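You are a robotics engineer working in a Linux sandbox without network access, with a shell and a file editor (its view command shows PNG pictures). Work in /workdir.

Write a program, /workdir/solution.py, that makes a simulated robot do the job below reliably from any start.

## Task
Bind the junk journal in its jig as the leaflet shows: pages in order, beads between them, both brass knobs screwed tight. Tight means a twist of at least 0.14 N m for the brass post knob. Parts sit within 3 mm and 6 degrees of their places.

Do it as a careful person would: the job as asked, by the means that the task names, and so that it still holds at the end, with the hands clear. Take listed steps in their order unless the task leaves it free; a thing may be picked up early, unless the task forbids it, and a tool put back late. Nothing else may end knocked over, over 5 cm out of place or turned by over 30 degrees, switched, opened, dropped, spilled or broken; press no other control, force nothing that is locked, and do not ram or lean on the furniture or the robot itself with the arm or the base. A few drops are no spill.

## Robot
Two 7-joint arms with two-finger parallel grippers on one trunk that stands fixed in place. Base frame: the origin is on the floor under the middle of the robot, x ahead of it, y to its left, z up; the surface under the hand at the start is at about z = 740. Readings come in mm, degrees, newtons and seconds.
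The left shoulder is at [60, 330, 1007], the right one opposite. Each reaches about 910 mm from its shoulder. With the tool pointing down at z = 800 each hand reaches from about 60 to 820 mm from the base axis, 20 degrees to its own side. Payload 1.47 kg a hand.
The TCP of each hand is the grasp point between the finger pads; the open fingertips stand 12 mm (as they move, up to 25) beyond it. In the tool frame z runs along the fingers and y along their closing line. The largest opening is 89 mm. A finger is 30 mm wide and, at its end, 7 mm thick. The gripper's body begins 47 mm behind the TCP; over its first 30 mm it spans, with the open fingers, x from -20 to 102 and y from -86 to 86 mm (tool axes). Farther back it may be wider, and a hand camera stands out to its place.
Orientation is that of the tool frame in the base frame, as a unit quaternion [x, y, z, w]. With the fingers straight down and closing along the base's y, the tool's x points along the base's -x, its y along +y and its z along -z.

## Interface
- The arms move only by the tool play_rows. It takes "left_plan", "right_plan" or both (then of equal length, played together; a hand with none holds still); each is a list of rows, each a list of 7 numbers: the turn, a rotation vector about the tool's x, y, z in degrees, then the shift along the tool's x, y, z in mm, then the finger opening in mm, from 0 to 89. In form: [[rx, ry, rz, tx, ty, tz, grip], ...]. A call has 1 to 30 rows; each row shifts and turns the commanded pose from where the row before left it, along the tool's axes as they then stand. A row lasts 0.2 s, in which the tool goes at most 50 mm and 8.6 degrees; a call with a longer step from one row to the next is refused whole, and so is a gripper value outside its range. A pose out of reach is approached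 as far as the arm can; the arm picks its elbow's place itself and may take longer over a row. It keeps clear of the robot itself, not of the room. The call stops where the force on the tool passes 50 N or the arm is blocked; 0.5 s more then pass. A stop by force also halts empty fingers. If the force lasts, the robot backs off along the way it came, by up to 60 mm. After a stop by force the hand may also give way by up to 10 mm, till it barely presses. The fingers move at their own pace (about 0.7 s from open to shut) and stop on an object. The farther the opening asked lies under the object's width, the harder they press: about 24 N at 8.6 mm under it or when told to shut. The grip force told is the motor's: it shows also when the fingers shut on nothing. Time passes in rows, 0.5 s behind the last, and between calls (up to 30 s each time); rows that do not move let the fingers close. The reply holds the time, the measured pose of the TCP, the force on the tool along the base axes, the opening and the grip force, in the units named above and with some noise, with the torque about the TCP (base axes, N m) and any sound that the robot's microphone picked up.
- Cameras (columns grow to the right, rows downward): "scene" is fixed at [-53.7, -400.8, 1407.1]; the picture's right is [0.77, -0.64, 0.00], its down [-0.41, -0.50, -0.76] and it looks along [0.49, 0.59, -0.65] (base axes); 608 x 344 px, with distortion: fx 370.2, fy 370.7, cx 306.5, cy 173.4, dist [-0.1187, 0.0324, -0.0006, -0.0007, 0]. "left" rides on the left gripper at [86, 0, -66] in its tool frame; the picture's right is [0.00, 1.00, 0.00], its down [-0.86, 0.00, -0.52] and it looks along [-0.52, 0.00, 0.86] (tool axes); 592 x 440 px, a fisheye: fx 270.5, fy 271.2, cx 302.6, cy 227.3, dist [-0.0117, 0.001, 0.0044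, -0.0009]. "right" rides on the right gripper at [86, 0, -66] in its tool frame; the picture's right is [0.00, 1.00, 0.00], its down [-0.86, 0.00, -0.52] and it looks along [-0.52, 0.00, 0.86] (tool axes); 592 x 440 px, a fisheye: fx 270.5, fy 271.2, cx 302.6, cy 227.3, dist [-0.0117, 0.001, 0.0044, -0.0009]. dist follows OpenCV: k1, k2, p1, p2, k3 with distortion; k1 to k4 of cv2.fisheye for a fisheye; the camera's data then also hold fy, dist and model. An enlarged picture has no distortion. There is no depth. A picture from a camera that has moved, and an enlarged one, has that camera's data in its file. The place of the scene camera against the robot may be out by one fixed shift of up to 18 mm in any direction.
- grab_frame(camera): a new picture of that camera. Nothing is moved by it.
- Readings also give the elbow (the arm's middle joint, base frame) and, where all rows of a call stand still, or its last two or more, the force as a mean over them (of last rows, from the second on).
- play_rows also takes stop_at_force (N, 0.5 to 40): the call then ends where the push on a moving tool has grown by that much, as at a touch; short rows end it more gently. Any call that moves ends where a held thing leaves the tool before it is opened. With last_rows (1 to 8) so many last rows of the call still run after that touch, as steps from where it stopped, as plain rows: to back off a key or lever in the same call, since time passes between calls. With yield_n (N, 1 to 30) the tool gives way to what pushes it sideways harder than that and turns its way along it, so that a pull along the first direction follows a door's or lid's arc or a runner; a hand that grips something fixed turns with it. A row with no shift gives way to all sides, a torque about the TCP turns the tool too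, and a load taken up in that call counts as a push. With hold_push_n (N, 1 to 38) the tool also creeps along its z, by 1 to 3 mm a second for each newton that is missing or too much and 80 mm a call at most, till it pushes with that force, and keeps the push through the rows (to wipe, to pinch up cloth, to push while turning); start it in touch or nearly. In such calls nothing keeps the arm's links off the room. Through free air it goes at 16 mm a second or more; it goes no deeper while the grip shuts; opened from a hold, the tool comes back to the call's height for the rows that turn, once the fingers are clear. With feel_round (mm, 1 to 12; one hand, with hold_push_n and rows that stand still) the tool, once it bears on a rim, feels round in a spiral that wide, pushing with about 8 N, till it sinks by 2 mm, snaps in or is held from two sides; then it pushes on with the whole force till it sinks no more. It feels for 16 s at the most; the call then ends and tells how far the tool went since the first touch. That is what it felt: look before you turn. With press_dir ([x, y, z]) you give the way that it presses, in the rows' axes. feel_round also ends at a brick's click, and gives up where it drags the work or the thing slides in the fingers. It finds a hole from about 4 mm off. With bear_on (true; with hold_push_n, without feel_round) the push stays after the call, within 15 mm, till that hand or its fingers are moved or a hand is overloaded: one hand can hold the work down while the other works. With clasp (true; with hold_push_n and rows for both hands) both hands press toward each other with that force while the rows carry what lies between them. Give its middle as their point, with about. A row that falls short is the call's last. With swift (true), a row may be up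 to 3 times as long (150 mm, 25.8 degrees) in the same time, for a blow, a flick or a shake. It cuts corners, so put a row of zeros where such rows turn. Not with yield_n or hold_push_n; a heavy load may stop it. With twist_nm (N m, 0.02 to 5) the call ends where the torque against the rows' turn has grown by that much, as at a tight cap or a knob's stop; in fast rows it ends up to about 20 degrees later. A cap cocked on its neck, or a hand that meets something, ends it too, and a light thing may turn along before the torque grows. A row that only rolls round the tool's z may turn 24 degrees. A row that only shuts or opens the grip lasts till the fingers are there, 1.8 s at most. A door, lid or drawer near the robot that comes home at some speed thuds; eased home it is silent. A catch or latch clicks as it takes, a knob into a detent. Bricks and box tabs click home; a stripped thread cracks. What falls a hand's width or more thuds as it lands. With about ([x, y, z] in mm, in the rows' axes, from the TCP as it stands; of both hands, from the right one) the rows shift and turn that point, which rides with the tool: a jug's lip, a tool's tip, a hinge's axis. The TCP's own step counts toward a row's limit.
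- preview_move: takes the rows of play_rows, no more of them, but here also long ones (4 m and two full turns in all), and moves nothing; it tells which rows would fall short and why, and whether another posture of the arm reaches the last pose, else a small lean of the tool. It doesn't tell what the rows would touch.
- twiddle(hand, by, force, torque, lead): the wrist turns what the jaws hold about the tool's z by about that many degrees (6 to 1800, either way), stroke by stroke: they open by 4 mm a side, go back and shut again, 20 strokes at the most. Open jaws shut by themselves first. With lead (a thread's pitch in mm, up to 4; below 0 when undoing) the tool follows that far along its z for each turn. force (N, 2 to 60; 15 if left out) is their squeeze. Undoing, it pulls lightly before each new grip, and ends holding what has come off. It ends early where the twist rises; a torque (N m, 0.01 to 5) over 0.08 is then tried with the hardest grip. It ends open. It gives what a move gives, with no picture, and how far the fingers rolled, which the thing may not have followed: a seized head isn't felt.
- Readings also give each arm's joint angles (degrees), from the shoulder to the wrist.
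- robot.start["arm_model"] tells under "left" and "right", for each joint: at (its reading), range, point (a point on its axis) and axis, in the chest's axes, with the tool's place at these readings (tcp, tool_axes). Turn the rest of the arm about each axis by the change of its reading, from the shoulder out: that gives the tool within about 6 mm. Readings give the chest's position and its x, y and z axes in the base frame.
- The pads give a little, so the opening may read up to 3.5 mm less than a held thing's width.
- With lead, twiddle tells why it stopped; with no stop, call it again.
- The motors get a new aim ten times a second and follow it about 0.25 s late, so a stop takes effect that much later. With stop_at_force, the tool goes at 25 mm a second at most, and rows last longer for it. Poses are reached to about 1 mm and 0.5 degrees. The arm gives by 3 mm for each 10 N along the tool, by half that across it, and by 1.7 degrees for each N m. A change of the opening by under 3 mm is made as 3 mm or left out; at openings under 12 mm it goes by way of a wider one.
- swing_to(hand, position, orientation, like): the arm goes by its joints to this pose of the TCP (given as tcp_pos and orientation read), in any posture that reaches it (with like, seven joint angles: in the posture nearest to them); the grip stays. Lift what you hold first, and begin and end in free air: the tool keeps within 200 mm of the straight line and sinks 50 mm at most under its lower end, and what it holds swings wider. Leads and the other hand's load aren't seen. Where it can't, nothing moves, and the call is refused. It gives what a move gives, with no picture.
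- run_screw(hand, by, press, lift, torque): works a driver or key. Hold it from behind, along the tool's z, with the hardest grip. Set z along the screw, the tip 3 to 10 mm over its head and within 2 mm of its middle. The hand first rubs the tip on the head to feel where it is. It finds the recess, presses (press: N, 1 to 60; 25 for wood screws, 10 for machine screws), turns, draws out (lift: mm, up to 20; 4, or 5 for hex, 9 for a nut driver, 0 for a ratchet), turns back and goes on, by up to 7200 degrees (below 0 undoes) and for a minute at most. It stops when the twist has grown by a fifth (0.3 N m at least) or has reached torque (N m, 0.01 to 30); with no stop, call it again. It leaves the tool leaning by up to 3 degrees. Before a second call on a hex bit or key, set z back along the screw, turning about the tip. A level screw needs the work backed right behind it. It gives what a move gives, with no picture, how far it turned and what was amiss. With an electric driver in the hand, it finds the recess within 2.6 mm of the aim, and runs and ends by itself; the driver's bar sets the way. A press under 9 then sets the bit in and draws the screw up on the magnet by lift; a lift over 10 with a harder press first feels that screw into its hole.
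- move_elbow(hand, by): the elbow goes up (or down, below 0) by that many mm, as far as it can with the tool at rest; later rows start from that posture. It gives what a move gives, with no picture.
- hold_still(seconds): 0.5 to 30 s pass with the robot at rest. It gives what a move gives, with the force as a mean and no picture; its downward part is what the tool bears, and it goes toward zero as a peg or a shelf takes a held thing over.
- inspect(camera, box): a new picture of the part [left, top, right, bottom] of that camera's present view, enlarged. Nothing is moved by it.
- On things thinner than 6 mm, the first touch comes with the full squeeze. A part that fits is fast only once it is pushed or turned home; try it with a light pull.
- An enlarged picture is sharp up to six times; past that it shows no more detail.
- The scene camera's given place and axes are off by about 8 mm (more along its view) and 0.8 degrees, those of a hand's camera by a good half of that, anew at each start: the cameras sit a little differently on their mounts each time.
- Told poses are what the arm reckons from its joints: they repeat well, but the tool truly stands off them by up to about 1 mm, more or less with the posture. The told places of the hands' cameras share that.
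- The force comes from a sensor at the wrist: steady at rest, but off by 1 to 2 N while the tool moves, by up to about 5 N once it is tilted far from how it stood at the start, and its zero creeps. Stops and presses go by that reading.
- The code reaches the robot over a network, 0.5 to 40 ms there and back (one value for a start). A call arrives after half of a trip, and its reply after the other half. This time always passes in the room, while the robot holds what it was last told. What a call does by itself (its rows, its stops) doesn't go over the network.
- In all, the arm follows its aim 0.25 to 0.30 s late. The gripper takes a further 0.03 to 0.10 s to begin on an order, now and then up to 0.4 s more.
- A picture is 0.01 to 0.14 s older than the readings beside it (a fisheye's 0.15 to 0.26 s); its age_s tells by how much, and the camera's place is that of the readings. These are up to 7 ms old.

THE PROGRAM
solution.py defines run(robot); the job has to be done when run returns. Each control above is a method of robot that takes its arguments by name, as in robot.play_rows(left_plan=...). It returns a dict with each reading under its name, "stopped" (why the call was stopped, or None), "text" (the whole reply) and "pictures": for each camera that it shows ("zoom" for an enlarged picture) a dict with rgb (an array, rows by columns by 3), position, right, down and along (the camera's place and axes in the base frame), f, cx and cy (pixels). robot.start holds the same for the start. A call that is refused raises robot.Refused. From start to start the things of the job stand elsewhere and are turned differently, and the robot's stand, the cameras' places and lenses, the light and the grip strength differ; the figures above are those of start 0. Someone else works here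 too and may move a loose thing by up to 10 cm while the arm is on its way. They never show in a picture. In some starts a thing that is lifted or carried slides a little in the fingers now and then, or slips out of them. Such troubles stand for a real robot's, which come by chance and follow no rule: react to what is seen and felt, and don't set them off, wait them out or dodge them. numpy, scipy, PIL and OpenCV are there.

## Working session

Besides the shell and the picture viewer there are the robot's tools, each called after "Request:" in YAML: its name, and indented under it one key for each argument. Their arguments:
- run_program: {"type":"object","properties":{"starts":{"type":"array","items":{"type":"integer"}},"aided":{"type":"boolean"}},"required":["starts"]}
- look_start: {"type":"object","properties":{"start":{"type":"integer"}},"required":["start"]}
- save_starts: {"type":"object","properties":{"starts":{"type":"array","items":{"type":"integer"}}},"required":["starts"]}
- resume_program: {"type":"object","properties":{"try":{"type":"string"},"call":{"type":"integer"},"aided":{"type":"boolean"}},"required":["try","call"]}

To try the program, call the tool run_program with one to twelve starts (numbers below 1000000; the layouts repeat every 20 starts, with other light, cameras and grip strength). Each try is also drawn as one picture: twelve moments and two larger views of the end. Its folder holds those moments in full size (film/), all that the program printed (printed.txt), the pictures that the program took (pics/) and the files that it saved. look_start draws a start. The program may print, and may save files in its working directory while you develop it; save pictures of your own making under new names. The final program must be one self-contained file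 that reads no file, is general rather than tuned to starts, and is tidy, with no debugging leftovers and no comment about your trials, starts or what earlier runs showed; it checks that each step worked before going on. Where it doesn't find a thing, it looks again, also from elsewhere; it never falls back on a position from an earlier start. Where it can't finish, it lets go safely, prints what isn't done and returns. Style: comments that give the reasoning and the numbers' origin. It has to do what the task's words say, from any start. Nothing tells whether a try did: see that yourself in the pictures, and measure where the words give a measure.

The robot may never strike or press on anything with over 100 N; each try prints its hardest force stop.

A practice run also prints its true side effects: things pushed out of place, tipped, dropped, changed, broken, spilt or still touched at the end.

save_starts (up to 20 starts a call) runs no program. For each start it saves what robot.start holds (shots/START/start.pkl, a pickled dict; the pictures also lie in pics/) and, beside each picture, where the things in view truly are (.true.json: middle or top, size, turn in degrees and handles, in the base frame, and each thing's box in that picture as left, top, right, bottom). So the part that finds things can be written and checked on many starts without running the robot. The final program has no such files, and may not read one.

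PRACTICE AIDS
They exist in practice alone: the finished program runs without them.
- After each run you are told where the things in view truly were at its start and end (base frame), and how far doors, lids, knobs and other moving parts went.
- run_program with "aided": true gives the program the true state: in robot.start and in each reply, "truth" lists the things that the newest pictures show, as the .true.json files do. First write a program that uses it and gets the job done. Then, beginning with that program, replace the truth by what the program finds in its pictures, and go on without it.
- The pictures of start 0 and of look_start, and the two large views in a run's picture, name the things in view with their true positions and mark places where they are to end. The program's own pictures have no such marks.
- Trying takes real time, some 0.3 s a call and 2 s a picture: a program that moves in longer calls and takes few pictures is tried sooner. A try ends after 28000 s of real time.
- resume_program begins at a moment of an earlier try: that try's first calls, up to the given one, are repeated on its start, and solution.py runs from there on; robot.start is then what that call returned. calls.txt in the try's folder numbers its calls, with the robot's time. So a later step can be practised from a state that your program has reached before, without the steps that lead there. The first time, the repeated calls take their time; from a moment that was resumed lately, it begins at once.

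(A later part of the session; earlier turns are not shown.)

```bash
cd /workdir/dev; cat src/50_job.py; cat debug_tail.py; cat x_a.py; cat vz.py
```

```text
# --------------------------------------------------------------------------------------
# The job. The left hand builds.
# --------------------------------------------------------------------------------------

class Binder:
    def __init__(self, robot):
        readings = dict(robot.start)
        self.left, self.right = Hand(robot, readings, "left"), Hand(robot, readings, "right")
        self.jig = None                 # pose of the back cover
        self.top_leaf, self.level = BACK, 0.0       # the uppermost leaf and its top's height
        self.places = {}                # where each loose leaf was last seen
        self.spot = {}                  # where to look first for the next bead or knob

    # ---- getting about ----

    @property
    def travel_z(self):
        """The TCP's height at which fingers and load pass over the posts."""
        return BACK_Z + POST_HEIGHT + POST_GAP + finger_reach(20.0) + 4.0

    def travel(self, hand, target, step=40.0):
        """Up, across above the posts, and down to the target."""
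        z = self.travel_z
        way = [at_height(hand.aim, z)] if hand.pose.p[2] < z - 3.0 else []
        if target.p[2] < z - 3.0:
            way.append(at_height(target, z))
        hand.go(*way, target, step=step)

    def look_down_on(self, place, height, yaw=0.0):
        """Takes the left camera `height` mm over the place, tilted a little past it."""
        z = max(place[2] + height - 66.0, self.travel_z)
        yaw = self.left.easy_yaw(place, yaw)
        ahead = spin(yaw) @ [86.0 - 0.3 * height, 0.0, 0.0]
        target = self.left.within_reach(np.array([*(place + ahead)[:2], z]))
        self.travel(self.left, upright(target, yaw))

    # ---- survey ----

    def first_look(self):
        view = self.left.view(self.left.robot.start["pictures"]["left"])
        found = find_leaves(view, LEAVES + (BACK,), view.tool.p, np.array([260.0, 560.0]), TRAY_Z + 4)
        self.places = {leaf: pose for leaf, (score, pose) in found.items() if score > 0.65}
        self.jig = at_height(self.places.pop(BACK), BACK_Z)

    def sight_leaf(self, leaf):
        """The rough pose of a loose leaf from a wide picture over where it was last seen."""
        near = self.places[leaf](leaf_middle(leaf))
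        self.look_down_on(near, 260.0)
        view = self.left.wide()
        score, pose = find_leaves(view, [leaf], near, np.array([170.0, 190.0]), TRAY_Z + leaf.height)[leaf]
        trace_log('sight', leaf.name, score, pose.p, pose.yaw)
        if score < 0.7:
            raise Miss(f"the {leaf.name} is not where it was")
        self.places[leaf] = pose
        return pose

    def calibrate(self, leaf):
        hand = self.left
        pose = self.sight_leaf(leaf)
        sightings = []
        for yaw, height, aside in ((90, 180, 0), (90, 180, 110), (90, 260, 0), (90, 180, -110), (150, 180, 0), (210, 200, 60), (270, 180, -100), (270, 180, 100)):
            self.look_down_on(pose(leaf_middle(leaf)) + spin(yaw) @ [0, aside, 0], height, yaw)
            view = hand.close_up(pose(extent(leaf)), 14.0)
            seen = measure(view, leaf, pose, 14.0, (8, 8, 8, 2, 2, 5), (-4, -2, 0, 2, 4))
            if seen:
                seen = fit([view], outline_of(leaf), seen, (8, 8, 8, 2, 2, 5), (0.5, 0.4))
                pose = Pose(seen.p, spin(seen.yaw))
                sightings.append((view.tool, view.camera.inverse() @ seen))
        if len(sightings) < 5:
            raise Miss(f"the {leaf.name} did not show well enough to calibrate the camera")
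        mount, misfit = solve_mount(hand.mount, sightings, pose.p[2])
        pose = sightings[-1][0] @ mount @ sightings[-1][1]
        hand.order = 14.0
        over = upright([*pose([0.0, BUTTON_Y, 0.0])[:2], TRAY_Z + leaf.height + leaf.button_height + finger_reach(14.0)], 270.0)
        self.travel(hand, raised(over, 7.0))
        touched = hand.feel(raised(over, -6.0), 1.0, 2.0)
        leaf_z = hand.pose.p[2] - finger_reach(14.0) - leaf.button_height
        hand.order = 50.0
        hand.go(raised(over, 20.0))
        trace_log('calib', misfit, leaf_z, touched)
        if not touched or np.sort(misfit)[-2] > 0.6:
            raise Miss("the camera's calibration does not add up")
        hand.mount, _ = solve_mount(mount, sightings, leaf_z)
        trace_log('mount', hand.mount.p, hand.mount.R[:, 0]*57.3, hand.mount.R[:, 2]*57.3)

    def locate_jig(self):
        hand, leaf = self.left, self.top_leaf
        near = self.jig(leaf_middle(leaf))
        self.look_down_on(near, 260.0)
        z = BACK_Z + self.level
        score, pose = find_leaves(hand.wide(), [leaf], near, np.array([180.0, 200.0]), z)[leaf]
        self.look_down_on(pose([0.0, -30.0, 0.0]), 190.0, 20.0)
        view = hand.close_up([*pose(extent(leaf)), *at_height(pose, BACK_Z)([[x, 0, POST_HEIGHT] for x in POST_X])], 12.0)
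        if leaf is BACK:
            starts = [Pose(pose.p, spin(a) @ pose.R) for a in range(-5, 6)]
            pose = fit([view], jig_outline, search(view, jig_outline, starts, 9.0, 0.75), (3, 3, 0, 0, 0, 3))
        else:
            pose = measure(view, leaf, pose, 9.0, (3, 3, 1, 0, 0, 3), (-4, -2, 0, 2, 4))
        jig = pose and measure_posts(view, at_height(pose, BACK_Z), self.bare, 2.0)
        trace_log('jig', score, pose and pose.p, jig and jig.p, jig and jig.yaw)
        if not jig:
            raise Miss("the jig's posts were not found")
        self.jig = jig

    @property
    def bare(self):
        """How much of a post's length is sure to show above the beads."""
        return float(np.clip(POST_HEIGHT - self.level - BEAD.height - 3.0, 7.0, 25.0))

    def post_top(self, post):
        return self.jig([POST_X[post], 0.0, POST_HEIGHT])

    # ---- picking up ----

    def sight_puck(self, puck):
        near = self.spot[puck]
        self.look_down_on(near, 230.0)
        view = self.left.wide()
        seen = {p: find_pucks(view, p, near, (190.0, 260.0), TRAY_Z + p.height) for p in (BEAD, KNOB)}
        trace_log('pucks', [(round(s, 2), *p[:2].astype(int).tolist()) for s, p in seen[puck][:12]])
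        best = [p for s, p in seen[puck] if s > 0.4 * seen[puck][0][0] and np.linalg.norm((p - self.jig([0, -50, 0]))[:2]) > 110]
        best.sort(key=self.left.stretch)
        self.spot[puck] = np.mean(best, axis=0)
        return Pose(best[0])

    def take(self, part):
        for _ in range(4):
            try:
                return self.take_once(part)
            except Miss as miss:
                trace_log('MISS', miss)

    def take_once(self, part):
        hand = self.left
        pose = self.sight_leaf(part) if isinstance(part, Leaf) else self.sight_puck(part)
        hand.order = 2 * part.radius + 8.0
        rise = 22.0 + (part.button_height if isinstance(part, Leaf) else part.height)
        self.travel(hand, raised(pose @ grasp(part), rise))
        view = hand.close_up(pose(extent(part)), 12.0)
        if isinstance(part, Leaf):
            seen = measure(view, part, pose, 9.0, (3, 3, 2, 0, 0, 3), (-4, -2, 0, 2, 4))
        else:
            seen = measure(view, part, pose, 7.0, (3, 3, 2, 0, 0, 0))
        trace_log('take', part.name, pose.p, seen and seen.p, seen and seen.yaw)
        if not seen:
            raise Miss(f"the {part.name} did not show from close by")
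        target = seen @ grasp(part)
        hand.go(raised(target, 4.0))
        touched = hand.feel(raised(target, -3.0 if isinstance(part, Leaf) else 0.0), 1.0, 2.0)
        hand.grip(2 * part.radius - 9.0)
        trace_log('grip', touched, hand.pose.p - target.p, hand.opening, hand.readings['left_force'])
        if not hand.holds(part):
            raise Miss(f"the {part.name} is not in the fingers")
        return hand.pose.inverse() @ seen

    # ---- threading ----

    def thread(self, part, post, held):
        hand = self.left
        is_leaf = isinstance(part, Leaf)

        def over_posts(gap):
            x = 0.0 if is_leaf else POST_X[post]
            return self.jig @ Pose([x, 0.0, POST_HEIGHT + gap + part.height])

        aside = Pose([0.0, 0.0, 0.0] if is_leaf else spin(20.0) @ [18.0, 0.0, 0.0])
        self.travel(hand, over_posts(POST_GAP) @ aside @ held.inverse(), step=30.0)
        guess = hand.pose @ held
        tops = [self.post_top(i) for i in ((0, 1) if is_leaf else (post,))]
        view = hand.close_up([*guess(extent(part)), *tops, *(np.array(tops) - [0, 0, self.bare])], 5.0)
        seen = measure(view, part, guess, 4.0, (3, 3, 2, 2, 2, 3) if is_leaf else (3, 3, 1, 0, 3, 0))
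        if not seen or not hand.holds(part):
            raise Miss(f"the {part.name} is no longer square in the fingers")
        was, held = held, hand.pose.inverse() @ seen
        before = self.jig
        if not is_leaf:
            top = measure_post(view, tops[0], min(self.bare, 15.0))
            if top is None:
                raise Miss("the posts are not where they were")
            self.jig = Pose(self.jig.p + top - tops[0], self.jig.R)
        trace_log('held', held.p, guess.step_to(seen), 'jig', self.jig.p - before.p, hand.readings['left_joint angles'])

        def tool(gap):
            return over_posts(gap) @ held.inverse()

        hand.go(tool(POST_GAP - 2.0))
        hand.go(tool(6.0))
        free = hand.push
        hand.feel(tool(2.5), 2.0, 3.0)
        trace_log('settled', over_posts(2.5).step_to(hand.pose @ held))
        if is_leaf:
            hand.close_up(tops, 8)
        if part is KNOB:
            return held
        seat = self.level + (BEAD.height if is_leaf else 0.0) - POST_HEIGHT
        for gap, step in ((-4.0, 1.0), (-8.0, 2.0), (-14.0, 1.0), (seat + 3.0, 4.0)):
            if gap < seat + 3.0 or gap > hand.aim.p[2] - tool(0.0).p[2]:
                gap, step = seat + 1.0, 1.0
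            for radius in (0.8, 0.8, 1.3, 1.8, None):
                caught = hand.feel(tool(gap), step, 2.5 if step < 3 else 4.0) or hand.push > free + 1.5
                trace_log('lower', gap, caught, over_posts(0.0).step_to(hand.pose @ held), hand.readings['left_force'])
                if not caught:
                    break
                if radius is None:
                    raise Miss(f"the {part.name} caught on the post")
                hand.stir(at_height(tool(0.0), hand.pose.p[2] - 1.5), radius)
            if gap == seat + 1.0:
                break
        caught = hand.feel(tool(seat - 4.0), 1.0, 3.0)
        off = (hand.pose @ held).p - over_posts(seat).p
        trace_log('seated', caught, off, hand.readings['left_force'])
        if not caught or abs(off[2]) > 2.5:
            raise Miss(f"the {part.name} did not slide down to its seat")
        hand.grip(2 * part.radius + 8.0)
        hand.go(at_height(hand.aim, self.travel_z))

    def sight_posts(self, leaf):
        hand = self.left
        self.travel(hand, self.jig @ Pose([0, 0, POST_HEIGHT + POST_GAP + leaf.height]) @ grasp(leaf))
        view = hand.close_up([self.post_top(0), self.post_top(1)], 14.0)
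        jig = measure_posts(view, self.jig, self.bare, 4.0)
        trace_log('posts', jig and self.jig.step_to(jig), hand.readings['left_joint angles'], hand.readings['left_elbow'])
        self.jig = jig

    def bind(self):
        self.first_look()
        self.right.go(upright([300.0, -560.0, 1040.0], 0.0))
        self.calibrate(BLUE)
        self.locate_jig()
        self.spot = {puck: self.places[FRONT](leaf_middle(FRONT)) + [-70, -60, 0] for puck in (BEAD, KNOB)}
        for leaf in LEAVES:
            if leaf not in self.places:
                self.places[leaf] = self.places[BLUE]
            for post in (0, 1):
                self.thread(BEAD, post, self.take(BEAD))
            self.sight_posts(leaf)
            self.thread(leaf, None, self.take(leaf))
            self.top_leaf, self.level = leaf, self.level + BEAD.height + leaf.height
        trace_log('JIG', self.jig.p, self.jig.yaw)
        self.sight_puck(KNOB)


def run(robot):
    Binder(robot).bind()


# ===== development only =====
import pickle as _pk, time as _time
_n = [0]
def trace_log(*a):
    def f(x):
        if isinstance(x, np.ndarray): return np.array2string(x, precision=2, suppress_small=True, max_line_width=300)
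        if isinstance(x, float): return '%.2f' % x
        return str(x)
    print('#%d' % _n[0], *map(f, a), flush=True)
_call = Hand.call
def _logged(self, control, **arguments):
    _n[0] += 1
    reply = _call(self, control, **arguments)
    if reply.get('pictures'):
        pic = list(reply['pictures'].values())[0]
        _pk.dump(dict(rgb=pic['rgb'], lens={k: v for k, v in pic.items() if k != 'rgb'}, tool=(self.pose.p, self.pose.R), opening=self.opening, mount=(self.mount.p, self.mount.R)), open('v%03d.pkl' % _n[0], 'wb'))
    if reply.get('stopped') and 'as much as was asked' not in reply['stopped']: trace_log('STOP', reply['stopped'])
    for line in reply['text'].split('\n'):
        if any(w in line for w in ('sound', 'hear', 'thud', 'click', 'crack')): trace_log('SOUND', line)
    return reply
Hand.call = _logged
_reckon = Hand.reckon
def _reckoned(self, rows, exact):
    a = self.aim
    for row in rows: a = a @ Pose(row[3:], turn(row[:3]))
    if exact and np.linalg.norm(rows[:, 3:], axis=1).sum() > 2: open('reckon.txt', 'a').write('%d %.1f %.2f ' % (_n[0], np.linalg.norm(rows[:, 3:], axis=1).sum(), self.doubt) + ' '.join('%.2f' % v for v in a.step_to(self.pose)) + '\n')
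    _reckon(self, rows, exact)
Hand.reckon = _reckoned
def resumed(robot, start=0, mount=(87.49, -3.58, -70.72)):
    """A Binder on a resumed try, whose robot.start has no pictures."""
    s0 = _pk.load(open('/workdir/shots/%d/start.pkl' % start, 'rb'))
    class P:
        def __getattr__(self, n): return getattr(robot, n)
    p = P(); p.start = s0
    b = Binder(p)
    b.left.readings.update({k: v for k, v in robot.start.items() if k != 'pictures'})
    for h in (b.left, b.right):
        h.aim = h.pose; h.order = h.opening
    return b
def mount_of(run, call):
    return Pose(*_pk.load(open(__import__('glob').glob('/workdir/runs/%03d_*/v%03d.pkl' % (run, call))[0], 'rb'))['mount'])

def run(robot):
    b = resumed(robot); h = b.left; h.mount = mount_of(27, 396)
    b.jig = Pose([425.6, 272.12, 758], spin(-0.21)); b.level = 56.0; b.top_leaf = FRONT
    def state(tag):
        trace_log(tag, h.pose.p - b.post_top(0), h.pose.yaw % 360 - 200, h.readings['left_force'], h.readings['left_wrist_torque'], h.opening, h.readings['left_grasp_force'])
    def truth():
        r = robot.grab_frame(camera='scene')
        T = r['truth']
        T = T if isinstance(T, list) else T.get('things', T)
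        print('   ', [(t['name'][-5:], t['centre'], t['yaw']) for t in T if any(w in str(t) for w in ('knob', 'jig', 'front')) and t['centre'][1] > 0])
    h.order = 30.0; h.grip(30.0)
    low = upright(b.post_top(0) + [0.3, 0.3, 20.0], 200)
    def probe(T, g):
        h.go(low); h.grip(g)
        s = h.play([[0, 0, 3.0, 0, 0, 0]] * 15, twist_nm=T); state('%.2f %s' % (T, s))
        h.grip(30.0); truth()
    truth()
    for T in (0.14, 0.16, 0.18, 0.2, 0.22): probe(T, 15.6)
    h.go(low)
    h.play([[0.0] * 6] * 15, hold_push_n=4.0); state('pressed')
    h.aim = h.pose
    h.grip(15.6); state('gripped')
    h.play([[0, 0, 3.0, 0, 0, 0]] * 5, hold_push_n=4.0); state('turned')
    h.grip(30.0); h.aim = h.pose; truth()
    for T in (0.16, 0.2, 0.24, 0.26): probe(T, 0.0)
import pickle, cv2, numpy as np, glob, sys
np.set_printoptions(suppress=True,linewidth=200,precision=2)
import types
S=types.ModuleType('S'); sys.modules['S']=S
exec(compile(''.join(open(f).read() for f in sorted(glob.glob('/workdir/dev/src/*.py'))),'S','exec'),S.__dict__)
from S import *
A0=np.array([[0,1,0],[-.8562,0,-.5166],[-.5166,0,.8562]]).T
M0=Pose([86,0,-66.4],Rotation.from_matrix(A0).as_matrix())
def wr(name,im): cv2.imwrite('/workdir/view/'+name+'.png',np.ascontiguousarray(im[...,::-1]).astype(np.uint8) if im.ndim==3 else im)
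def oldview(path,mount,opening=89):
    r=pickle.load(open(path,'rb')); return View(list(r['pictures'].values())[0],Pose(*r['pose']),opening,mount)
def draw(view,items,k=1,crop=None):
    im=cv2.resize(view.rgb,None,fx=k,fy=k,interpolation=cv2.INTER_CUBIC).clip(0,255).astype(np.uint8)
    for outline,pose in items:
        P,uv,n,g=visible_edges(view,outline,pose)
        for p,gi in zip(uv,g):
            q=np.round((p+.5)*k-.5).astype(int); im[max(q[1],0):q[1]+1+(k>1),max(q[0],0):q[0]+1+(k>1)]=[(255,0,0),(255,0,255),(0,255,0),(0,255,255)][gi%4]
    return im
def runviews(run):
    """{call number: View} of a run folder."""
    import os
    if not os.path.isdir(run): run=glob.glob('/workdir/runs/%03d_*'%int(run))[0]
    vs=sorted(glob.glob(run+'/v[0-9]*.pkl'),key=lambda s:int(s.split('/v')[-1][:-4]))
    ps=sorted([p for p in glob.glob(run+'/pics/*.png') if not os.path.basename(p).startswith('000')],key=lambda s:int(os.path.basename(s).split('_')[0]))
    out={}
    for v,p in zip(vs,ps[len(ps)-len(vs):] if len(ps)>=len(vs) else ps):
        d=pickle.load(open(v,'rb')); pic=dict(d['lens']); pic['rgb']=d['rgb'] if 'rgb' in d else cv2.imread(p)[...,::-1]
        out[int(v.split('/v')[-1][:-4])]=View(pic,Pose(*d['tool']),d['opening'],Pose(*d['mount']))
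    return out
def sheet(ims,cols):
    h=max(i.shape[0] for i in ims); w=max(i.shape[1] for i in ims)
    ims=[np.pad(i.astype(np.uint8),((0,h-i.shape[0]),(0,w-i.shape[1]),(0,0))) for i in ims]
    while len(ims)%cols: ims.append(ims[0]*0)
    return np.vstack([np.hstack(ims[i:i+cols]) for i in range(0,len(ims),cols)])
```

View /workdir/start0/pics/000_scene.png

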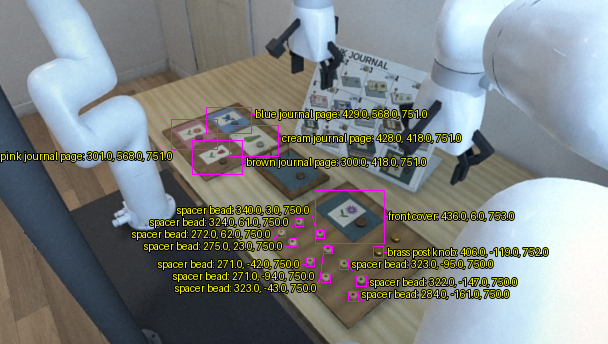

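View /workdir/start0/pics/000_left.png

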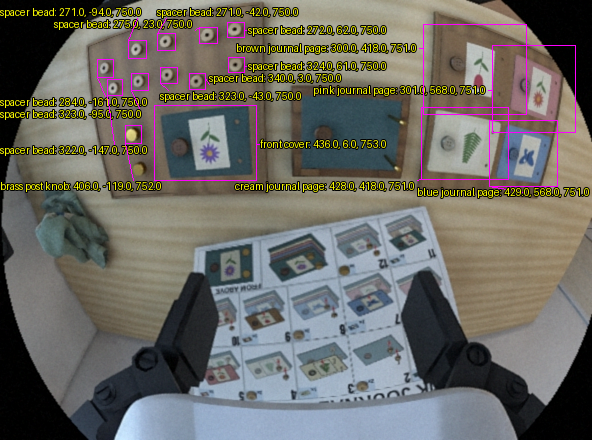

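```bash
cd /workdir; cat runs/027_start0/printed.txt | cut -c1-220 | head -150; ls shots/0; cat dev/t_find.py
```

```text
#5 sight blue page 0.90 [425.8 620.9 748. ] -0.00
#33 calib [0.27 0.18 0.15 0.24 0.23 0.13 0.41 0.24] 747.70 True
#33 mount [ 87.53  -3.6  -70.67] [-0.24 57.3  -0.07] [-29.95  -0.07  48.85]
#39 jig 0.91 [424.75 272.02 758.  ] [424.36 271.28 758.  ] 0.73
#41 pucks [(0.63, 270, -43), (0.62, 321, -95), (0.59, 270, -94), (0.57, 283, -161), (0.54, 321, -43), (0.53, 321, -147), (0.52, 339, 1), (0.46, 273, 21), (0.36, 271, 60), (0.33, 322, 59)]
#44 take bead [271.8  60.9 755. ] [271.28  61.46 754.71] -0.00
#47 grip False [ 0.42 -0.16  0.59] 17.60 [0.3, 0.2, 0.8]
#50 held [ 0.06  0.04 17.57] [ 0.3  -0.42  0.42 -0.   -0.07 -0.  ] jig [0.35 1.06 0.  ] [38.8, -14.1, -30.8, 148.8, -9.7, 44.1, -143.3]
#53 settled [-0.6   0.67 -0.87 -0.04  0.16  0.08]
#54 lower -4.00 False [-0.    0.27 -4.47 -0.04  0.16  0.08] [0.3, -0.1, 0.4]
#55 lower -8.00 False [ 0.31  0.17 -8.17 -0.03 -0.54  0.08] [0.1, 0.1, 0.3]
#56 lower -14.00 False [  0.11   0.37 -14.07  -0.03  -0.54   0.08] [0.1, 0.2, 0.5]
#57 lower -61.50 False [ -0.3   -0.53 -61.87  -0.04   0.16  -0.03] [0.1, -0.2, 0.8]
#58 seated True [ 0.4  -0.23 -0.27] [0.3, -0.1, 1.0]
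#62 pucks [(0.61, 269, -43), (0.54, 269, -94), (0.53, 282, -161), (0.46, 273, 21), (0.45, 320, -146), (0.43, 321, -43), (0.42, 338, 2), (0.41, 320, -95), (0.29, 321, 60)]
#65 take bead [273.9  21.1 755. ] [273.99  22.8  754.98] -0.00
#68 grip False [0.21 0.   0.42] 18.80 [0.0, 0.2, 1.1]
#71 held [ 0.13  0.01 18.  ] [-0.02 -0.23 -0.39 -0.    0.32  0.  ] jig [-0.04 -0.63  0.  ] [41.6, -1.3, -34.6, 137.1, -0.6, 44.2, -152.1]
#74 settled [ 0.39  0.23 -0.5   0.17  0.01 -0.03]
#75 lower -4.00 False [ 0.5  -0.01 -3.5   0.06 -0.01  0.08] [0.1, -0.1, 0.6]
#76 lower -8.00 False [ 0.3  -0.11 -8.3   0.06 -0.01  0.08] [0.0, 0.1, 0.7]
#77 lower -14.00 False [  0.4   -0.51 -14.1    0.06  -0.01  -0.03] [0.6, 0.1, 1.1]
#78 lower -61.50 False [  0.11  -0.14 -61.8   -0.05  -0.03   0.08] [0.1, 0.4, 0.4]
#79 seated True [-0.1  -0.41 -0.5 ] [-0.2, 0.1, 0.6]
#85 posts [ 0.7  -0.09  0.    0.    0.   -0.93] [27.4, -5.0, -5.1, 141.2, -0.5, 43.8, 113.4] [86.2, 322.1, 1303.2]
#87 sight cream page 0.90 [428.8 467.9 748. ] -0.00
#90 take cream page [428.8 467.9 748. ] [428.31 469.47 747.42] -0.31
#93 grip True [ 0.88  0.32 -0.36] 24.00 [-0.1, 0.3, 4.0]
#96 held [91.84 -0.7  25.77] [ 0.33  0.3  -0.26 -0.14 -0.02  0.33] jig [0. 0. 0.] [28.6, -4.9, -6.3, 141.3, -0.6, 43.6, 112.4]
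#99 settled [-0.47 -0.41 -0.2  -0.06  0.06  0.22]
#102 lower -4.00 False [-0.57 -0.11 -3.8  -0.06  0.06  0.22] [0.1, -0.4, 0.4]
#103 lower -8.00 False [-1.03  0.26 -8.33 -0.14 -0.02  0.22] [-0.4, 0.1, 0.2]
#104 lower -14.00 False [  0.54   0.09 -13.9   -0.06   0.06  -0.34] [0.1, -0.4, 0.7]
#105 lower -52.50 False [  0.44   0.09 -53.3   -0.06   0.06  -0.34] [0.2, -0.5, 0.6]
#106 seated True [ 0.88  0.05 -0.93] [0.0, -0.3, 0.5]
#111 pucks [(0.56, 270, -94), (0.55, 270, -43), (0.54, 283, -161), (0.47, 339, 2), (0.44, 322, -95), (0.44, 322, -43), (0.43, 321, -146), (0.43, 323, 60)]
#114 take bead [323.34  60.99 755.  ] [323.38  61.03 754.86] -0.00
#117 grip False [-0.48 -0.03 -0.06] 17.60 [0.2, 0.0, 0.9]
#120 held [-0.53  0.03 17.55] [ 0.01  0.18 -0.32 -0.   -0.06  0.  ] jig [-0.14  0.41  0.  ] [31.4, -13.4, -23.2, 149.2, -7.8, 43.4, -145.5]
#123 settled [-0.24 -0.22  0.55 -0.   -0.06 -0.14]
#124 lower -4.00 False [-0.1  -0.37 -3.46 -0.15  0.15  0.09] [0.7, 0.1, 0.2]
#125 lower -8.00 False [ 0.1  -0.17 -7.76 -0.15  0.15  0.09] [0.7, -0.3, 1.0]
#126 lower -14.00 False [  0.2    0.13 -13.66  -0.15   0.15   0.09] [0.4, 0.1, 0.6]
#127 lower -50.50 False [ -0.     0.03 -51.46  -0.15   0.15   0.09] [0.0, -0.4, 0.0]
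#128 seated True [-0.1  -0.07 -0.46] [0.1, 0.2, 0.4]
#132 pucks [(0.62, 270, -94), (0.58, 270, -42), (0.55, 283, -161), (0.51, 321, -146), (0.51, 322, -43), (0.5, 321, -94), (0.34, 339, 2)]
#135 take bead [270.59 -42.76 755.  ] [270.78 -42.34 754.73] -0.00
#138 grip False [-0.08 -0.16  0.07] 17.60 [0.0, 0.1, 0.7]
#141 held [ 0.3   0.01 17.41] [-0.42 -0.48  0.06 -0.   -0.11  0.  ] jig [-0.04 -0.06  0.  ] [27.2, -1.1, -20.3, 137.4, 0.1, 43.7, -153.2]
#144 settled [-0.56 -0.02  0.29 -0.13 -0.01  0.2 ]
#145 lower -4.00 False [ 0.14 -0.28 -4.21 -0.02  0.01 -0.25] [-0.3, 0.1, 0.8]
#146 lower -8.00 False [-0.26 -0.28 -7.61 -0.02  0.01 -0.25] [0.1, 0.1, 0.8]
#147 lower -14.00 False [ -0.1   -0.38 -14.71  -0.04   0.12  -0.25] [0.0, 0.0, 0.4]
#148 lower -50.50 False [ -0.1   -0.59 -50.11  -0.04   0.12   0.31] [0.1, 0.0, 1.3]
#149 seated True [ 0.1  -0.89 -0.31] [0.1, -0.1, 1.3]
#155 posts [ 0.32 -0.16  0.    0.    0.   -0.04] [17.5, -5.4, 4.9, 141.7, 0.6, 43.5, 111.5] [82.0, 317.9, 1303.9]
#157 sight pink page 0.89 [299.8 620.9 748. ] -0.00
#160 take pink page [299.8 620.9 748. ] [301.06 619.91 747.53] -0.34
#163 grip True [ 0.48  0.39 -0.26] 24.00 [0.2, -0.1, 1.4]
#166 held [91.83 -0.06 26.24] [ 0.4   0.4  -0.01 -0.1   0.02  0.05] jig [0. 0. 0.] [22.6, -5.5, -0.4, 141.4, 0.2, 44.1, 111.6]
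#169 settled [ 0.42 -0.1   0.22 -0.1  -0.15 -0.06]
#172 lower -4.00 False [-0.08 -0.   -3.48 -0.1  -0.15 -0.06] [-0.1, 0.0, 0.5]
#173 lower -8.00 False [ 0.32 -0.2  -7.78 -0.1  -0.15 -0.06] [0.1, -0.2, 0.7]
#174 lower -14.00 False [  0.44   0.08 -13.23   0.3    0.1   -0.14] [0.4, 0.0, 0.8]
#175 lower -41.50 False [  0.24   0.08 -40.33   0.3    0.1   -0.14] [0.4, -0.1, 1.1]
#176 seated True [0.24 0.28 0.07] [0.2, -0.3, 1.4]
#181 pucks [(0.6, 321, -95), (0.59, 270, -95), (0.57, 283, -162), (0.55, 321, -147), (0.54, 322, -44), (0.4, 339, 1)]
#184 take bead [339.31   1.81 755.  ] [339.92   2.98 754.66] -0.00
#187 grip False [0.38 0.02 0.54] 18.80 [0.2, 0.0, 1.2]
#190 held [ 0.34  0.04 17.79] [ 0.05 -0.27  0.15  0.    0.01 -0.  ] jig [-0.33  0.08  0.  ] [21.1, -12.4, -13.0, 148.9, -4.0, 43.2, -148.6]
#193 settled [ 0.69  0.1  -0.09  0.    0.01  0.24]
#194 lower -4.00 False [ 0.09  0.   -3.99  0.    0.01  0.24] [-0.1, -0.7, 0.8]
#195 lower -8.00 False [ 0.19 -0.2  -7.69  0.    0.01  0.24] [0.0, -0.3, 1.0]
#196 lower -14.00 False [  0.09  -0.09 -13.89   0.     0.01  -0.33] [0.3, -0.2, 1.1]
#197 lower -39.50 False [  0.19  -0.29 -39.29   0.     0.01  -0.33] [0.2, -0.3, 1.1]
#198 seated True [ 0.19 -0.29 -0.09] [0.2, -0.1, 1.2]
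#202 pucks [(0.61, 270, -95), (0.57, 321, -147), (0.51, 322, -43), (0.51, 283, -161), (0.46, 321, -95)]
#205 take bead [322.64 -43.36 755.  ] [322.6  -42.78 754.75] -0.00
#208 grip False [0.7  0.08 0.35] 17.60 [0.1, -0.3, 1.1]
#211 held [-0.38  0.01 16.88] [ 1.05  0.02  0.77 -0.   -0.16 -0.  ] jig [0.2  0.02 0.  ] [17.2, -1.3, -10.1, 137.4, -0.3, 43.8, -152.6]
#214 settled [-0.56 -0.65 -0.18 -0.02 -0.05 -0.33]
#215 lower -4.00 False [-0.56 -0.61 -3.68  0.09 -0.03  0.12] [0.5, -0.7, 0.7]
#216 lower -8.00 False [-0.36 -0.54 -8.08 -0.02 -0.05  0.13] [0.5, -0.3, 0.7]
#217 lower -14.00 False [ -0.06  -0.41 -13.78   0.09  -0.03   0.12] [0.3, -0.1, 0.3]
#218 lower -39.50 False [ -0.36   0.16 -39.08  -0.02  -0.05   0.13] [0.3, -0.1, 1.0]
#219 seated True [-0.06  0.09 -0.38] [0.4, 0.0, 1.5]
#225 posts [ 0.07 -0.14  0.    0.    0.   -0.01] [10.3, -5.3, 12.0, 141.5, 1.7, 43.6, 110.6] [82.0, 314.9, 1303.9]
#227 sight blue page 0.90 [426.8 619.9 748. ] -0.00
#230 take blue page [426.8 619.9 748. ] [429.25 619.31 747.54] -0.10
#233 grip True [ 0.61  0.29 -0.27] 24.00 [-0.5, -0.3, 4.3]
#236 held [92.36  0.36 26.08] [ 1.11  0.86 -0.22 -0.11 -0.05 -0.31] jig [0. 0. 0.] [5.6, -5.3, 16.7, 141.4, 2.4, 43.5, 110.4]
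#239 settled [ 0.6  -0.09  0.32  0.14 -0.13 -0.  ]
#242 lower -4.00 False [ 0.4   0.11 -3.58  0.14 -0.13 -0.  ] [0.1, -0.3, 0.7]
#243 lower -8.00 False [ 0.55 -0.21 -7.97 -0.35  0.19 -0.  ] [0.7, -0.1, 0.1]
#244 lower -14.00 False [  0.45   0.19 -14.27  -0.35   0.19  -0.  ] [0.4, -0.2, 0.3]
#245 lower -30.50 False [  0.9    0.61 -30.08   0.14  -0.13  -0.  ] [0.1, -0.2, 0.6]
#246 seated True [ 1.06  0.07 -0.51] [0.3, -0.5, 1.5]
#251 pucks [(0.59, 270, -95), (0.57, 283, -161), (0.48, 321, -147), (0.46, 322, -95)]
#254 take bead [270.04 -95.56 755.  ] [270.15 -94.47 754.85] -0.00
#257 grip False [-0.05 -0.13  0.45] 17.60 [0.5, -0.6, 0.9]
#260 held [-0.04  0.04 17.83] [-0.02 -0.31 -0.08  0.   -0.03 -0.  ] jig [-0.16  0.32  0.  ] [5.7, -12.0, 2.7, 148.9, 1.1, 43.3, -153.3]
#263 settled [ 0.69 -0.22 -0.43 -0.09 -0.17  0.  ]
#264 lower -4.00 True [ 0.56 -0.33 -0.53 -0.11 -0.05  0.  ] [0.4, -0.4, 0.7]
#266 lower -4.00 False [-0.71 -0.19 -4.13  0.02 -0.15  0.  ] [0.6, -0.1, 0.6]
#267 lower -8.00 False [-0.64 -0.33 -9.03 -0.11 -0.05  0.  ] [0.8, -0.1, 1.1]
#268 lower -14.00 False [ -0.84   0.17 -13.73  -0.11  -0.05   0.  ] [0.6, -0.1, 0.7]
#269 lower -28.50 False [ -0.25   0.06 -27.93   0.17  -0.35   0.  ] [0.3, -0.4, 0.7]
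#270 seated True [-0.09 -0.01 -0.03] [0.2, -0.3, 0.9]
#274 pucks [(0.56, 283, -162), (0.46, 321, -147), (0.45, 322, -95)]
#277 take bead [322.04 -95.06 755.  ] [322.14 -94.93 754.79] -0.00
#280 grip False [-0.04 -0.37  0.11] 17.60 [0.7, -0.6, 0.2]
#283 held [-0.27  0.01 17.47] [ 0.24 -0.28 -0.07  0.   -0.03  0.  ] jig [ 0.25 -0.06  0.  ] [3.5, -1.0, 3.7, 137.1, 0.2, 44.1, -153.0]
#286 settled [-0.35  0.2  -0.27 -0.   -0.03  0.25]
#287 lower -4.00 False [ 0.05 -0.   -4.17 -0.   -0.03  0.25] [0.2, -0.6, 0.7]
#288 lower -8.00 False [ 0.05  0.5  -7.57 -0.   -0.03  0.25] [0.4, 0.0, 1.1]
#289 lower -14.00 False [  0.16   0.2  -14.47  -0.    -0.03  -0.22] [0.3, -0.4, 0.4]
#290 lower -28.50 False [  0.36  -0.2  -28.77  -0.    -0.03  -0.22] [0.3, -0.5, 0.8]
#291 seated True [ 0.46 -0.4  -0.37] [0.0, -0.8, 1.3]
#297 posts [ 0.22 -0.24  0.    0.    0.   -0.08] [-1.5, -5.6, 23.7, 141.3, 3.2, 43.8, 109.6] [80.0, 309.2, 1302.9]
#299 sight brown page 0.93 [299.8 470.9 748. ] -0.00
#302 take brown page [299.8 470.9 748. ] [300.23 470.41 747.74] -0.27
#305 grip True [-0.   -0.31 -0.47] 24.00 [0.5, -0.4, 2.6]
#308 held [92.21  0.18 26.06] [ 0.3   0.1  -0.4  -0.19  0.02 -0.28] jig [0. 0. 0.] [2.4, -5.3, 19.9, 141.3, 2.6, 43.8, 109.9]
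#311 settled [-1.61 -0.17 -0.36 -0.19  0.18  0.36]
#314 lower -4.00 False [-1.21 -0.27 -3.76 -0.19  0.18  0.36] [0.4, -0.1, 0.9]
#315 lower -8.00 False [ 0.03  0.34 -7.17  0.06 -0.06  0.03] [0.0, -0.5, 0.5]
#316 lower -14.00 False [ -0.07   0.44 -13.47   0.06  -0.06   0.03] [-0.1, -0.4, 0.7]
#317 lower -19.50 False [  0.13   0.34 -20.07   0.06  -0.06   0.03] [0.1, -0.2, 0.9]
#318 seated True [ 0.53  0.24 -0.57] [-0.1, -0.5, 1.5]
#323 pucks [(0.57, 283, -161), (0.42, 321, -147)]
#326 take bead [ 283.71 -161.72  755.  ] [ 283.68 -161.55  754.72] -0.00
#329 grip False [-0.18 -0.05 -0.12] 18.40 [-0.2, 0.0, 0.7]
#332 held [-0.17  0.03 17.  ] [-0.06  0.    0.27  0.    0.02  0.  ] jig [-0.39  0.14  0.  ] [-1.0, -12.4, 9.6, 148.7, 2.6, 43.6, -153.4]
#335 settled [-0.84  0.07  0.4   0.05  0.37 -0.25]
#336 lower -4.00 False [-0.54 -0.03 -3.5   0.05  0.37 -0.25] [-0.2, -0.4, 0.8]
#337 lower -8.00 False [-0.18 -0.02 -8.    0.09  0.15  0.2 ] [0.1, 0.0, 0.3]
#338 lower -14.00 False [ -0.48   0.08 -14.2    0.09   0.15   0.2 ] [0.8, -0.2, 0.9]
#339 lower -17.50 False [ -0.28   0.08 -17.4    0.09   0.15   0.2 ] [0.3, -0.4, 0.5]
#340 seated True [-0.58  0.28 -0.3 ] [-0.1, -0.9, 0.6]
#344 pucks [(0.47, 320, -146)]
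#347 take bead [ 320.71 -146.72  755.  ] [ 322.04 -146.8   754.82] -0.00
#350 grip False [-0.04 -0.4  -0.02] 17.60 [-0.1, -0.4, 1.0]
#353 held [-0.04  0.04 17.28] [ 0.02 -0.35 -0.01  0.   -0.09  0.  ] jig [0.23 0.07 0.  ] [-2.6, -1.6, 9.9, 137.8, 0.1, 43.5, -152.8]
#356 settled [ 0.35  0.29  0.12 -0.13 -0.   -0.03]
#357 lower -4.00 False [-0.24 -0.44 -4.58 -0.25 -0.02 -0.03] [0.1, 0.0, 0.6]
#358 lower -8.00 False [ 0.15 -0.41 -7.68 -0.13 -0.   -0.03] [-0.3, -0.4, 0.7]
#359 lower -14.00 True [ 0.65 -0.61 -9.88 -0.13 -0.   -0.03] [-0.3, -0.8, 1.1]
#361 lower -14.00 False [ -0.26   0.24 -13.68   0.03   0.38  -0.03] [0.0, 0.0, 0.8]
#362 lower -17.50 False [ -0.06   0.28 -17.38   0.15  -0.3   -0.03] [0.2, -0.3, 0.9]
#363 seated True [-0.26  0.18 -0.08] [0.2, -0.5, 0.9]
pics
start.pkl
from vz import *
import json,time
def startview(i,h='left'):
    d=pickle.load(open(f'/workdir/shots/{i}/start.pkl','rb'))
    return View(d['pictures'][h],Pose(d[h+'_tcp_pos'],Rotation.from_quat(d[h+'_orientation']).as_matrix()),89,M0)
def truth(i):
    th={}
    for c in ('scene','left','right'):
        for t in json.load(open(f'/workdir/shots/{i}/pics/000_{c}.true.json'))['things']: th[(t['name'],tuple(t['centre']))]=t
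    return list(th.values())
if __name__=='__main__':
  for i in range(20):
    v=startview(i); T=truth(i); t0=time.time()
    f=find_leaves(v,LEAVES+(BACK,),(440,170),np.array([260,580]),750)
    s=f'{i} %.1fs '%(time.time()-t0)
    for leaf,(sc,p) in f.items():
        if leaf is BACK: s+=f' back {sc:.2f} {p(leaf_middle(leaf))[:2].round()} {p.yaw:.0f}'; continue
        t=[t for t in T if t['name'].split()[0]==leaf.name.split()[0]][0]
        s+=f' {leaf.name[:3]} {sc:.2f} {np.linalg.norm(p(leaf_middle(leaf))[:2]-t["centre"][:2]):.0f}/{wrap(p.yaw-90-t["yaw"]):.0f}'
    print(s)
    for puck,nm in ((BEAD,'spacer'),(KNOB,'brass')):
        c=find_pucks(v,puck,(440,170),np.array([260,580]),746+puck.height)
        tp=np.array([t['centre'][:2] for t in T if t['name'].startswith(nm)])
        good=[a for a,p in c if np.linalg.norm(tp-p[:2],axis=1).min()<12]; bad=[(round(a,2),p[:2].astype(int).tolist()) for a,p in c if np.linalg.norm(tp-p[:2],axis=1).min()>=12]
        print('     ',nm,len(good),np.round([min(good),max(good)],2) if good else None,len(bad),bad[:3])
```

```bash
cd /workdir; ls runs | tail -20; ls runs/031_start0 | grep -v pkl; for r in 029 030 031; do echo == $r; f=$(ls runs/${r}_start0/*.py 2>/dev/null | head -1); [ -n "$f" ] && awk '/^def run/{c++} c==2' $f; done; tail -40 runs/031_start0/printed.txt | cut -c1-200
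```

```text
028_start0
029_start0
030_start0
031_start0
032_start0
033_start0
034_start0
035_start0
036_start0
037_start0
038_start0
039_start1
039_start2
039_start3
039_start4
039_start5
039_start6
039_start7
039_start8
040_start0
calls.txt
film
film.png
pics
printed.txt
solution.py
== 029
def run(robot):
    b = resumed(robot); h = b.left; h.mount = mount_of(27, 396)
    b.jig = Pose([425.6, 272.12, 758], spin(-0.21)); b.level = 56.0; b.top_leaf = FRONT
    b.spot[KNOB] = np.array([430, -117, 759.0])
    held = b.thread(KNOB, 0, b.take(KNOB))
    def state(tag):
        trace_log(tag, (h.pose @ held).p - b.post_top(0) - [0, 0, 13], h.pose.yaw, h.readings['left_force'], h.readings['left_wrist_torque'], h.opening, h.readings['left_joint angles'][6])
    state('over')
    h.feel(raised(h.aim, -14.0), 1.0, 3.0)
    state('touch')
    h.play([[0.0] * 6] * 3); state('rest')
    r = h.call('twiddle', hand='left', by=90, lead=0.8)
    print(r['text']); state('tw')
    r = h.call('twiddle', hand='left', by=270, lead=0.8)
    print(r['text']); state('tw')
    h.aim = h.pose
    v = h.close_up(b.post_top(0), 25)
    s = measure(v, KNOB, Pose(b.post_top(0) + [0, 0, 9]), 3, (1, 1, 5, 0, 0, 0)); trace_log(s and s.p - b.post_top(0))
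== 030
def run(robot):
    b = resumed(robot); h = b.left; h.mount = mount_of(27, 396)
    b.jig = Pose([425.6, 272.12, 758], spin(-0.21)); b.level = 56.0; b.top_leaf = FRONT
    top = b.post_top(0) + [1.25, 0.11, 8.6]
    def state(tag):
        trace_log(tag, h.pose.p - b.post_top(0), h.pose.yaw, h.readings['left_force'], h.readings['left_wrist_torque'], h.opening, h.readings['left_grasp_force'], h.readings['left_joint angles'][6], h.readings['t'])
    mid = h.mid_yaw(top); print(mid)
    def roll(deg, lead=0.0, step=24.0, **o):
        n = math.ceil(abs(deg) / step)
        return h.play([[0, 0, deg / n, 0, 0, lead * deg / n / 360]] * n, **o)
    h.order = 30.0
    h.go(upright(top + [0, 0, 14.7], mid + 135)); state('start')
    for i in range(9):
        h.grip(13.0); state('grip')
        stopped = roll(270, 0.8, twist_nm=0.06); state('rolled %s' % stopped)
        print(h.readings['stopped'])
        if stopped: break
        h.grip(30.0)
        roll(-270); state('back')
        v = h.close_up(top, 25)
        s = measure(v, KNOB, Pose(top), 3, (2, 2, 5, 0, 0, 0)); trace_log('knob', s and s.p - b.post_top(0))
        top = s.p
== 031
def run(robot):
    b = resumed(robot); h = b.left; h.mount = mount_of(27, 396)
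    b.jig = Pose([425.6, 272.12, 758], spin(-0.21)); b.level = 56.0; b.top_leaf = FRONT
    top = b.post_top(0) + [1.25, 0.11, 8.6]
    def state(tag):
        trace_log(tag, h.pose.p - b.post_top(0), h.pose.yaw, h.readings['left_force'], h.readings['left_wrist_torque'], h.opening, h.readings['left_grasp_force'], h.readings['left_joint angles'][6], h.readings['t'])
    mid = h.mid_yaw(top); print(mid)
    def roll(deg, lead=0.0, step=24.0, **o):
        n = math.ceil(abs(deg) / step) + 3
        w = np.minimum(np.minimum(np.arange(1, n + 1), np.arange(n, 0, -1)), 4.0); w = w / w.sum() * deg
        return h.play([[0, 0, a, 0, 0, lead * a / 360] for a in w], **o)
    h.order = 30.0
    h.go(upright(top + [0, 0, 14.7], mid + 135)); state('start')
    for i in range(9):
        h.grip(13.0); state('grip')
        stopped = roll(270, 0.8, 16.0, twist_nm=0.08); state('rolled %s' % stopped)
        print(h.readings['stopped'])
        if stopped: break
        h.grip(30.0)
        roll(-270); state('back')
        v = h.close_up(top, 25)
        s = measure(v, KNOB, Pose(top), 3, (2, 2, 5, 0, 0, 0)); trace_log('knob', s and s.p - b.post_top(0))
        top = s.p
158.30028460079018
#1 start [ 0.6   0.07 23.6 ] -66.43 [0.3, -0.6, 0.7] [0.09, 0.05, 0.0] 30.00 0.10 117.00 725.10
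#2 grip [ 0.6   0.07 23.6 ] -66.49 [0.2, -0.1, 0.9] [0.03, 0.03, -0.01] 21.60 21.80 117.00 726.30
#3 rolled False [ 0.4   0.17 23.  ] 23.54 [0.2, -0.3, 1.1] [0.09, 0.03, 0.0] 21.60 21.40 -143.50 732.50
None
#5 back [ 0.6   0.37 23.2 ] -66.59 [0.3, 0.0, 0.9] [0.01, 0.05, -0.01] 30.40 0.10 116.80 737.20
#7 knob [0.11 0.33 7.77]
#8 grip [ 0.6   0.37 23.2 ] -66.17 [0.8, -0.3, 1.1] [0.06, 0.12, -0.02] 21.60 21.20 117.20 740.00
#9 rolled False [ 0.2   0.27 23.2 ] 23.79 [0.5, -0.9, 0.8] [0.15, 0.07, -0.03] 21.60 21.30 -143.00 747.30
None
#11 back [ 0.3   0.17 23.3 ] -66.49 [0.3, -0.7, 1.0] [0.12, 0.05, -0.01] 30.40 0.20 117.10 753.00
#13 knob [-0.09  0.63  7.57]
#14 grip [ 0.3   0.17 23.3 ] -66.59 [0.6, -0.6, 0.9] [0.09, 0.09, -0.02] 21.60 21.80 117.00 755.70
#15 rolled False [ 0.2   0.17 23.  ] 23.90 [0.6, 0.2, 0.9] [0.01, 0.07, 0.01] 21.60 21.40 -143.00 762.70
None
#17 back [ 0.5  -0.03 23.2 ] -66.43 [0.5, 0.0, 0.9] [0.01, 0.08, -0.01] 30.40 0.00 117.40 767.50
#19 knob [-0.5   0.15  6.88]
#20 grip [ 0.5   0.07 23.1 ] -66.43 [0.9, 0.1, 0.9] [-0.01, 0.14, -0.02] 21.60 21.10 117.40 770.30
#21 rolled False [ 0.1   0.37 23.1 ] 23.65 [0.1, -0.6, 0.8] [0.09, 0.07, -0.01] 21.60 20.90 -143.00 777.60
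None
#23 back [ 0.2   0.27 23.1 ] -66.33 [0.2, -0.5, 0.8] [0.09, 0.04, -0.01] 30.40 0.00 117.30 783.10
#25 knob [-0.32  0.51  6.38]
#26 grip [ 0.2   0.37 23.2 ] -66.49 [0.3, -0.6, 1.1] [0.1, 0.04, -0.01] 21.60 21.60 117.10 785.90
#27 rolled False [-0.    0.17 23.  ] 24.01 [0.4, 0.0, 1.0] [0.09, 0.11, 0.0] 21.60 21.70 -142.70 793.20
None
#29 back [ 0.5   0.17 23.6 ] -66.43 [0.3, -0.2, 0.9] [0.04, 0.05, 0.0] 30.40 0.00 117.40 798.80
#31 knob [-0.01  0.24  5.84]
#32 grip [ 0.6   0.17 23.6 ] -66.43 [0.3, 0.1, 0.9] [0.02, 0.04, -0.02] 21.60 19.40 117.40 801.50
#33 rolled False [ 0.3   0.07 23.  ] 23.65 [0.0, -0.7, 1.2] [0.07, -0.01, 0.01] 21.60 19.00 -143.00 808.10
None
#35 back [ 0.6  -0.03 23.1 ] -66.33 [0.4, -0.9, 0.8] [0.14, 0.06, -0.01] 29.60 0.00 117.80 812.80
#37 knob [0.05 0.16 5.14]
#38 grip [ 0.6  -0.03 23.1 ] -66.33 [0.5, -0.8, 1.0] [0.15, 0.07, -0.02] 21.60 18.20 117.80 815.50
#39 STOP stopped in row 14 (left hand): the torque grew by the amount asked; the commanded pose is now the measured one
#39 rolled True [ 0.3   0.47 22.7 ] 116.40 [-0.7, 0.3, 0.9] [0.06, 0.0, -0.09] 21.60 18.70 -53.20 820.80
stopped in row 14 (left hand): the torque grew by the amount asked; the commanded pose is now the measured one
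```

```bash
cd /workdir; grep -h "" runs/029_start0/printed.txt | cut -c1-200 | head -40; head -5 runs/027_start0/calls.txt | cut -c1-300; cat runs/027_start0/calls.txt | wc -l; cat shots/0/pics/000_left.true.json | head -c 1500
```

```text
#2 pucks [(0.35, 404, -119), (0.35, 462, -120)]
#5 take knob [ 404. -119.  759.] [ 405.42 -119.45  758.52] -0.00
#8 grip False [0.58 0.25 0.58] 21.60 [0.3, -0.5, 0.9]
#11 held [ 0.99  0.03 15.12] [-0.35 -0.19  0.06  0.    0.18  0.  ] jig [-0.01 -0.03  0.  ] [19.3, -12.5, -11.1, 149.0, -3.5, 43.2, -148.8]
#14 settled [ 0.03 -0.37 -0.32  0.27 -0.01 -0.01]
#14 over [ 0.03 -0.37  2.18] 19.92 [0.2, -0.5, 0.2] [0.08, 0.02, 0.0] 21.60 -146.70
#15 touch [-0.16 -0.2  -3.62] 19.92 [-0.1, 0.0, 0.8] [-0.03, 0.0, -0.01] 21.60 -146.90
#16 rest [-0.16 -0.2  -3.62] 19.92 [0.1, -0.1, 0.8] [-0.02, 0.02, -0.01] 21.60 -146.90
t: 693.1
left_tcp_pos: [396.3, 271.9, 846.5]
left_orientation: [-0.421, 0.907, 0.0, 0.002]
left_force: [0.6, -0.4, 0.9]
left_mean force: [0.31, -0.42, 0.73]
left_wrist_torque: [0.07, 0.09, -0.02]
left_grip_width: 33.2
left_grasp_force: 0.1
left_joint angles: [16.7, -13.4, -7.0, 152.9, -2.7, 40.2, -118.3]
left_elbow: [45.0, 341.0, 1304.0]
right_tcp_pos: [299.9, -560.2, 1039.0]
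right_orientation: [0.0, 1.0, -0.002, -0.002]
right_force: [-0.4, 0.2, 0.4]
right_mean force: [-0.34, 0.13, 0.44]
right_wrist_torque: [-0.03, -0.07, 0.01]
right_grip_width: 88.8
right_grasp_force: 0.2
right_joint angles: [-29.0, -29.4, -11.7, 131.9, -6.1, 77.1, 142.2]
right_elbow: [-31.9, -291.0, 1287.1]
chest position: [0.1, -0.1, 1007.1]
chest axes: [[1.0, 0.0, 0.0], [0.0, 1.0, 0.0], [0.0, 0.0, 1.0]]
fingers rolled: 90.0
strokes: 2
#17 tw [ 0.1  -1.01 -4.12] 49.80 [0.6, -0.4, 0.9] [0.07, 0.09, -0.02] 33.20 -118.30
t: 718.6
left_tcp_pos: [396.3, 272.5, 846.0]
left_orientation: [0.939, -0.344, 0.004, -0.007]
left_force: [0.0, -0.5, 1.0]
left_mean force: [-0.01, -0.49, 0.94]
left_wrist_torque: [0.09, 0.01, 0.0]
left_grip_width: 34.0
left_grasp_force: 0.0
1 12.3 s play_rows
2 16.9 s play_rows
3 23.5 s play_rows
4 27.2 s play_rows
5 27.3 s grab_frame
396
{"time_s": 0.0, "things": [{"name": "spacer bead", "centre": [272.0, 62.0, 750.0], "size": [19.0, 19.0, 9.0], "yaw": -90.0, "tilt": 0, "foot_top_z": [746.0, 755.0], "box": [227, 22, 244, 37]}, {"name": "spacer bead", "centre": [275.0, 23.0, 750.0], "size": [19.0, 19.0, 9.0], "yaw": 11.0, "tilt": 0, "foot_top_z": [746.0, 755.0], "box": [199, 27, 217, 43]}, {"name": "cream journal page", "centre": [428.0, 418.0, 751.0], "size": [134.0, 99.0, 11.0], "yaw": -90.0, "tilt": 0, "foot_top_z": [746.0, 757.0], "box": [421, 107, 508, 179]}, {"name": "spacer bead", "centre": [271.0, -42.0, 750.0], "size": [19.0, 19.0, 9.0], "yaw": -90.0, "tilt": 0, "foot_top_z": [746.0, 755.0], "box": [157, 33, 175, 50]}, {"name": "spacer bead", "centre": [271.0, -94.0, 750.0], "size": [19.0, 19.0, 9.0], "yaw": -90.0, "tilt": 0, "foot_top_z": [746.0, 755.0], "box": [128, 40, 146, 58]}, {"name": "pink journal page", "centre": [301.0, 568.0, 751.0], "size":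 [134.0, 99.0, 11.0], "yaw": -90.0, "tilt": 0, "foot_top_z": [746.0, 757.0], "box": [492, 45, 575, 132]}, {"name": "spacer bead", "centre": [284.0, -161.0, 750.0], "size": [19.0, 19.0, 9.0], "yaw": 76.0, "tilt": 0, "foot_top_z": [746.0, 755.0], "box": [97, 59, 113, 77]}, {"name": "spacer bead", "centre": [324.0, 61.0, 750.0], "size": [19.0, 19.0, 9.0], "yaw": -90.0, "tilt": 0, "foot_top_z": [746.0, 755.0], "box": [228, 57, 244, 72]}, {"name": "blue journal page", "centre": [429.0, 568.0, 751.0], "size": [134.0, 99.0, 11.0], "yaw": -90.0, "tilt": 0, "foot
```

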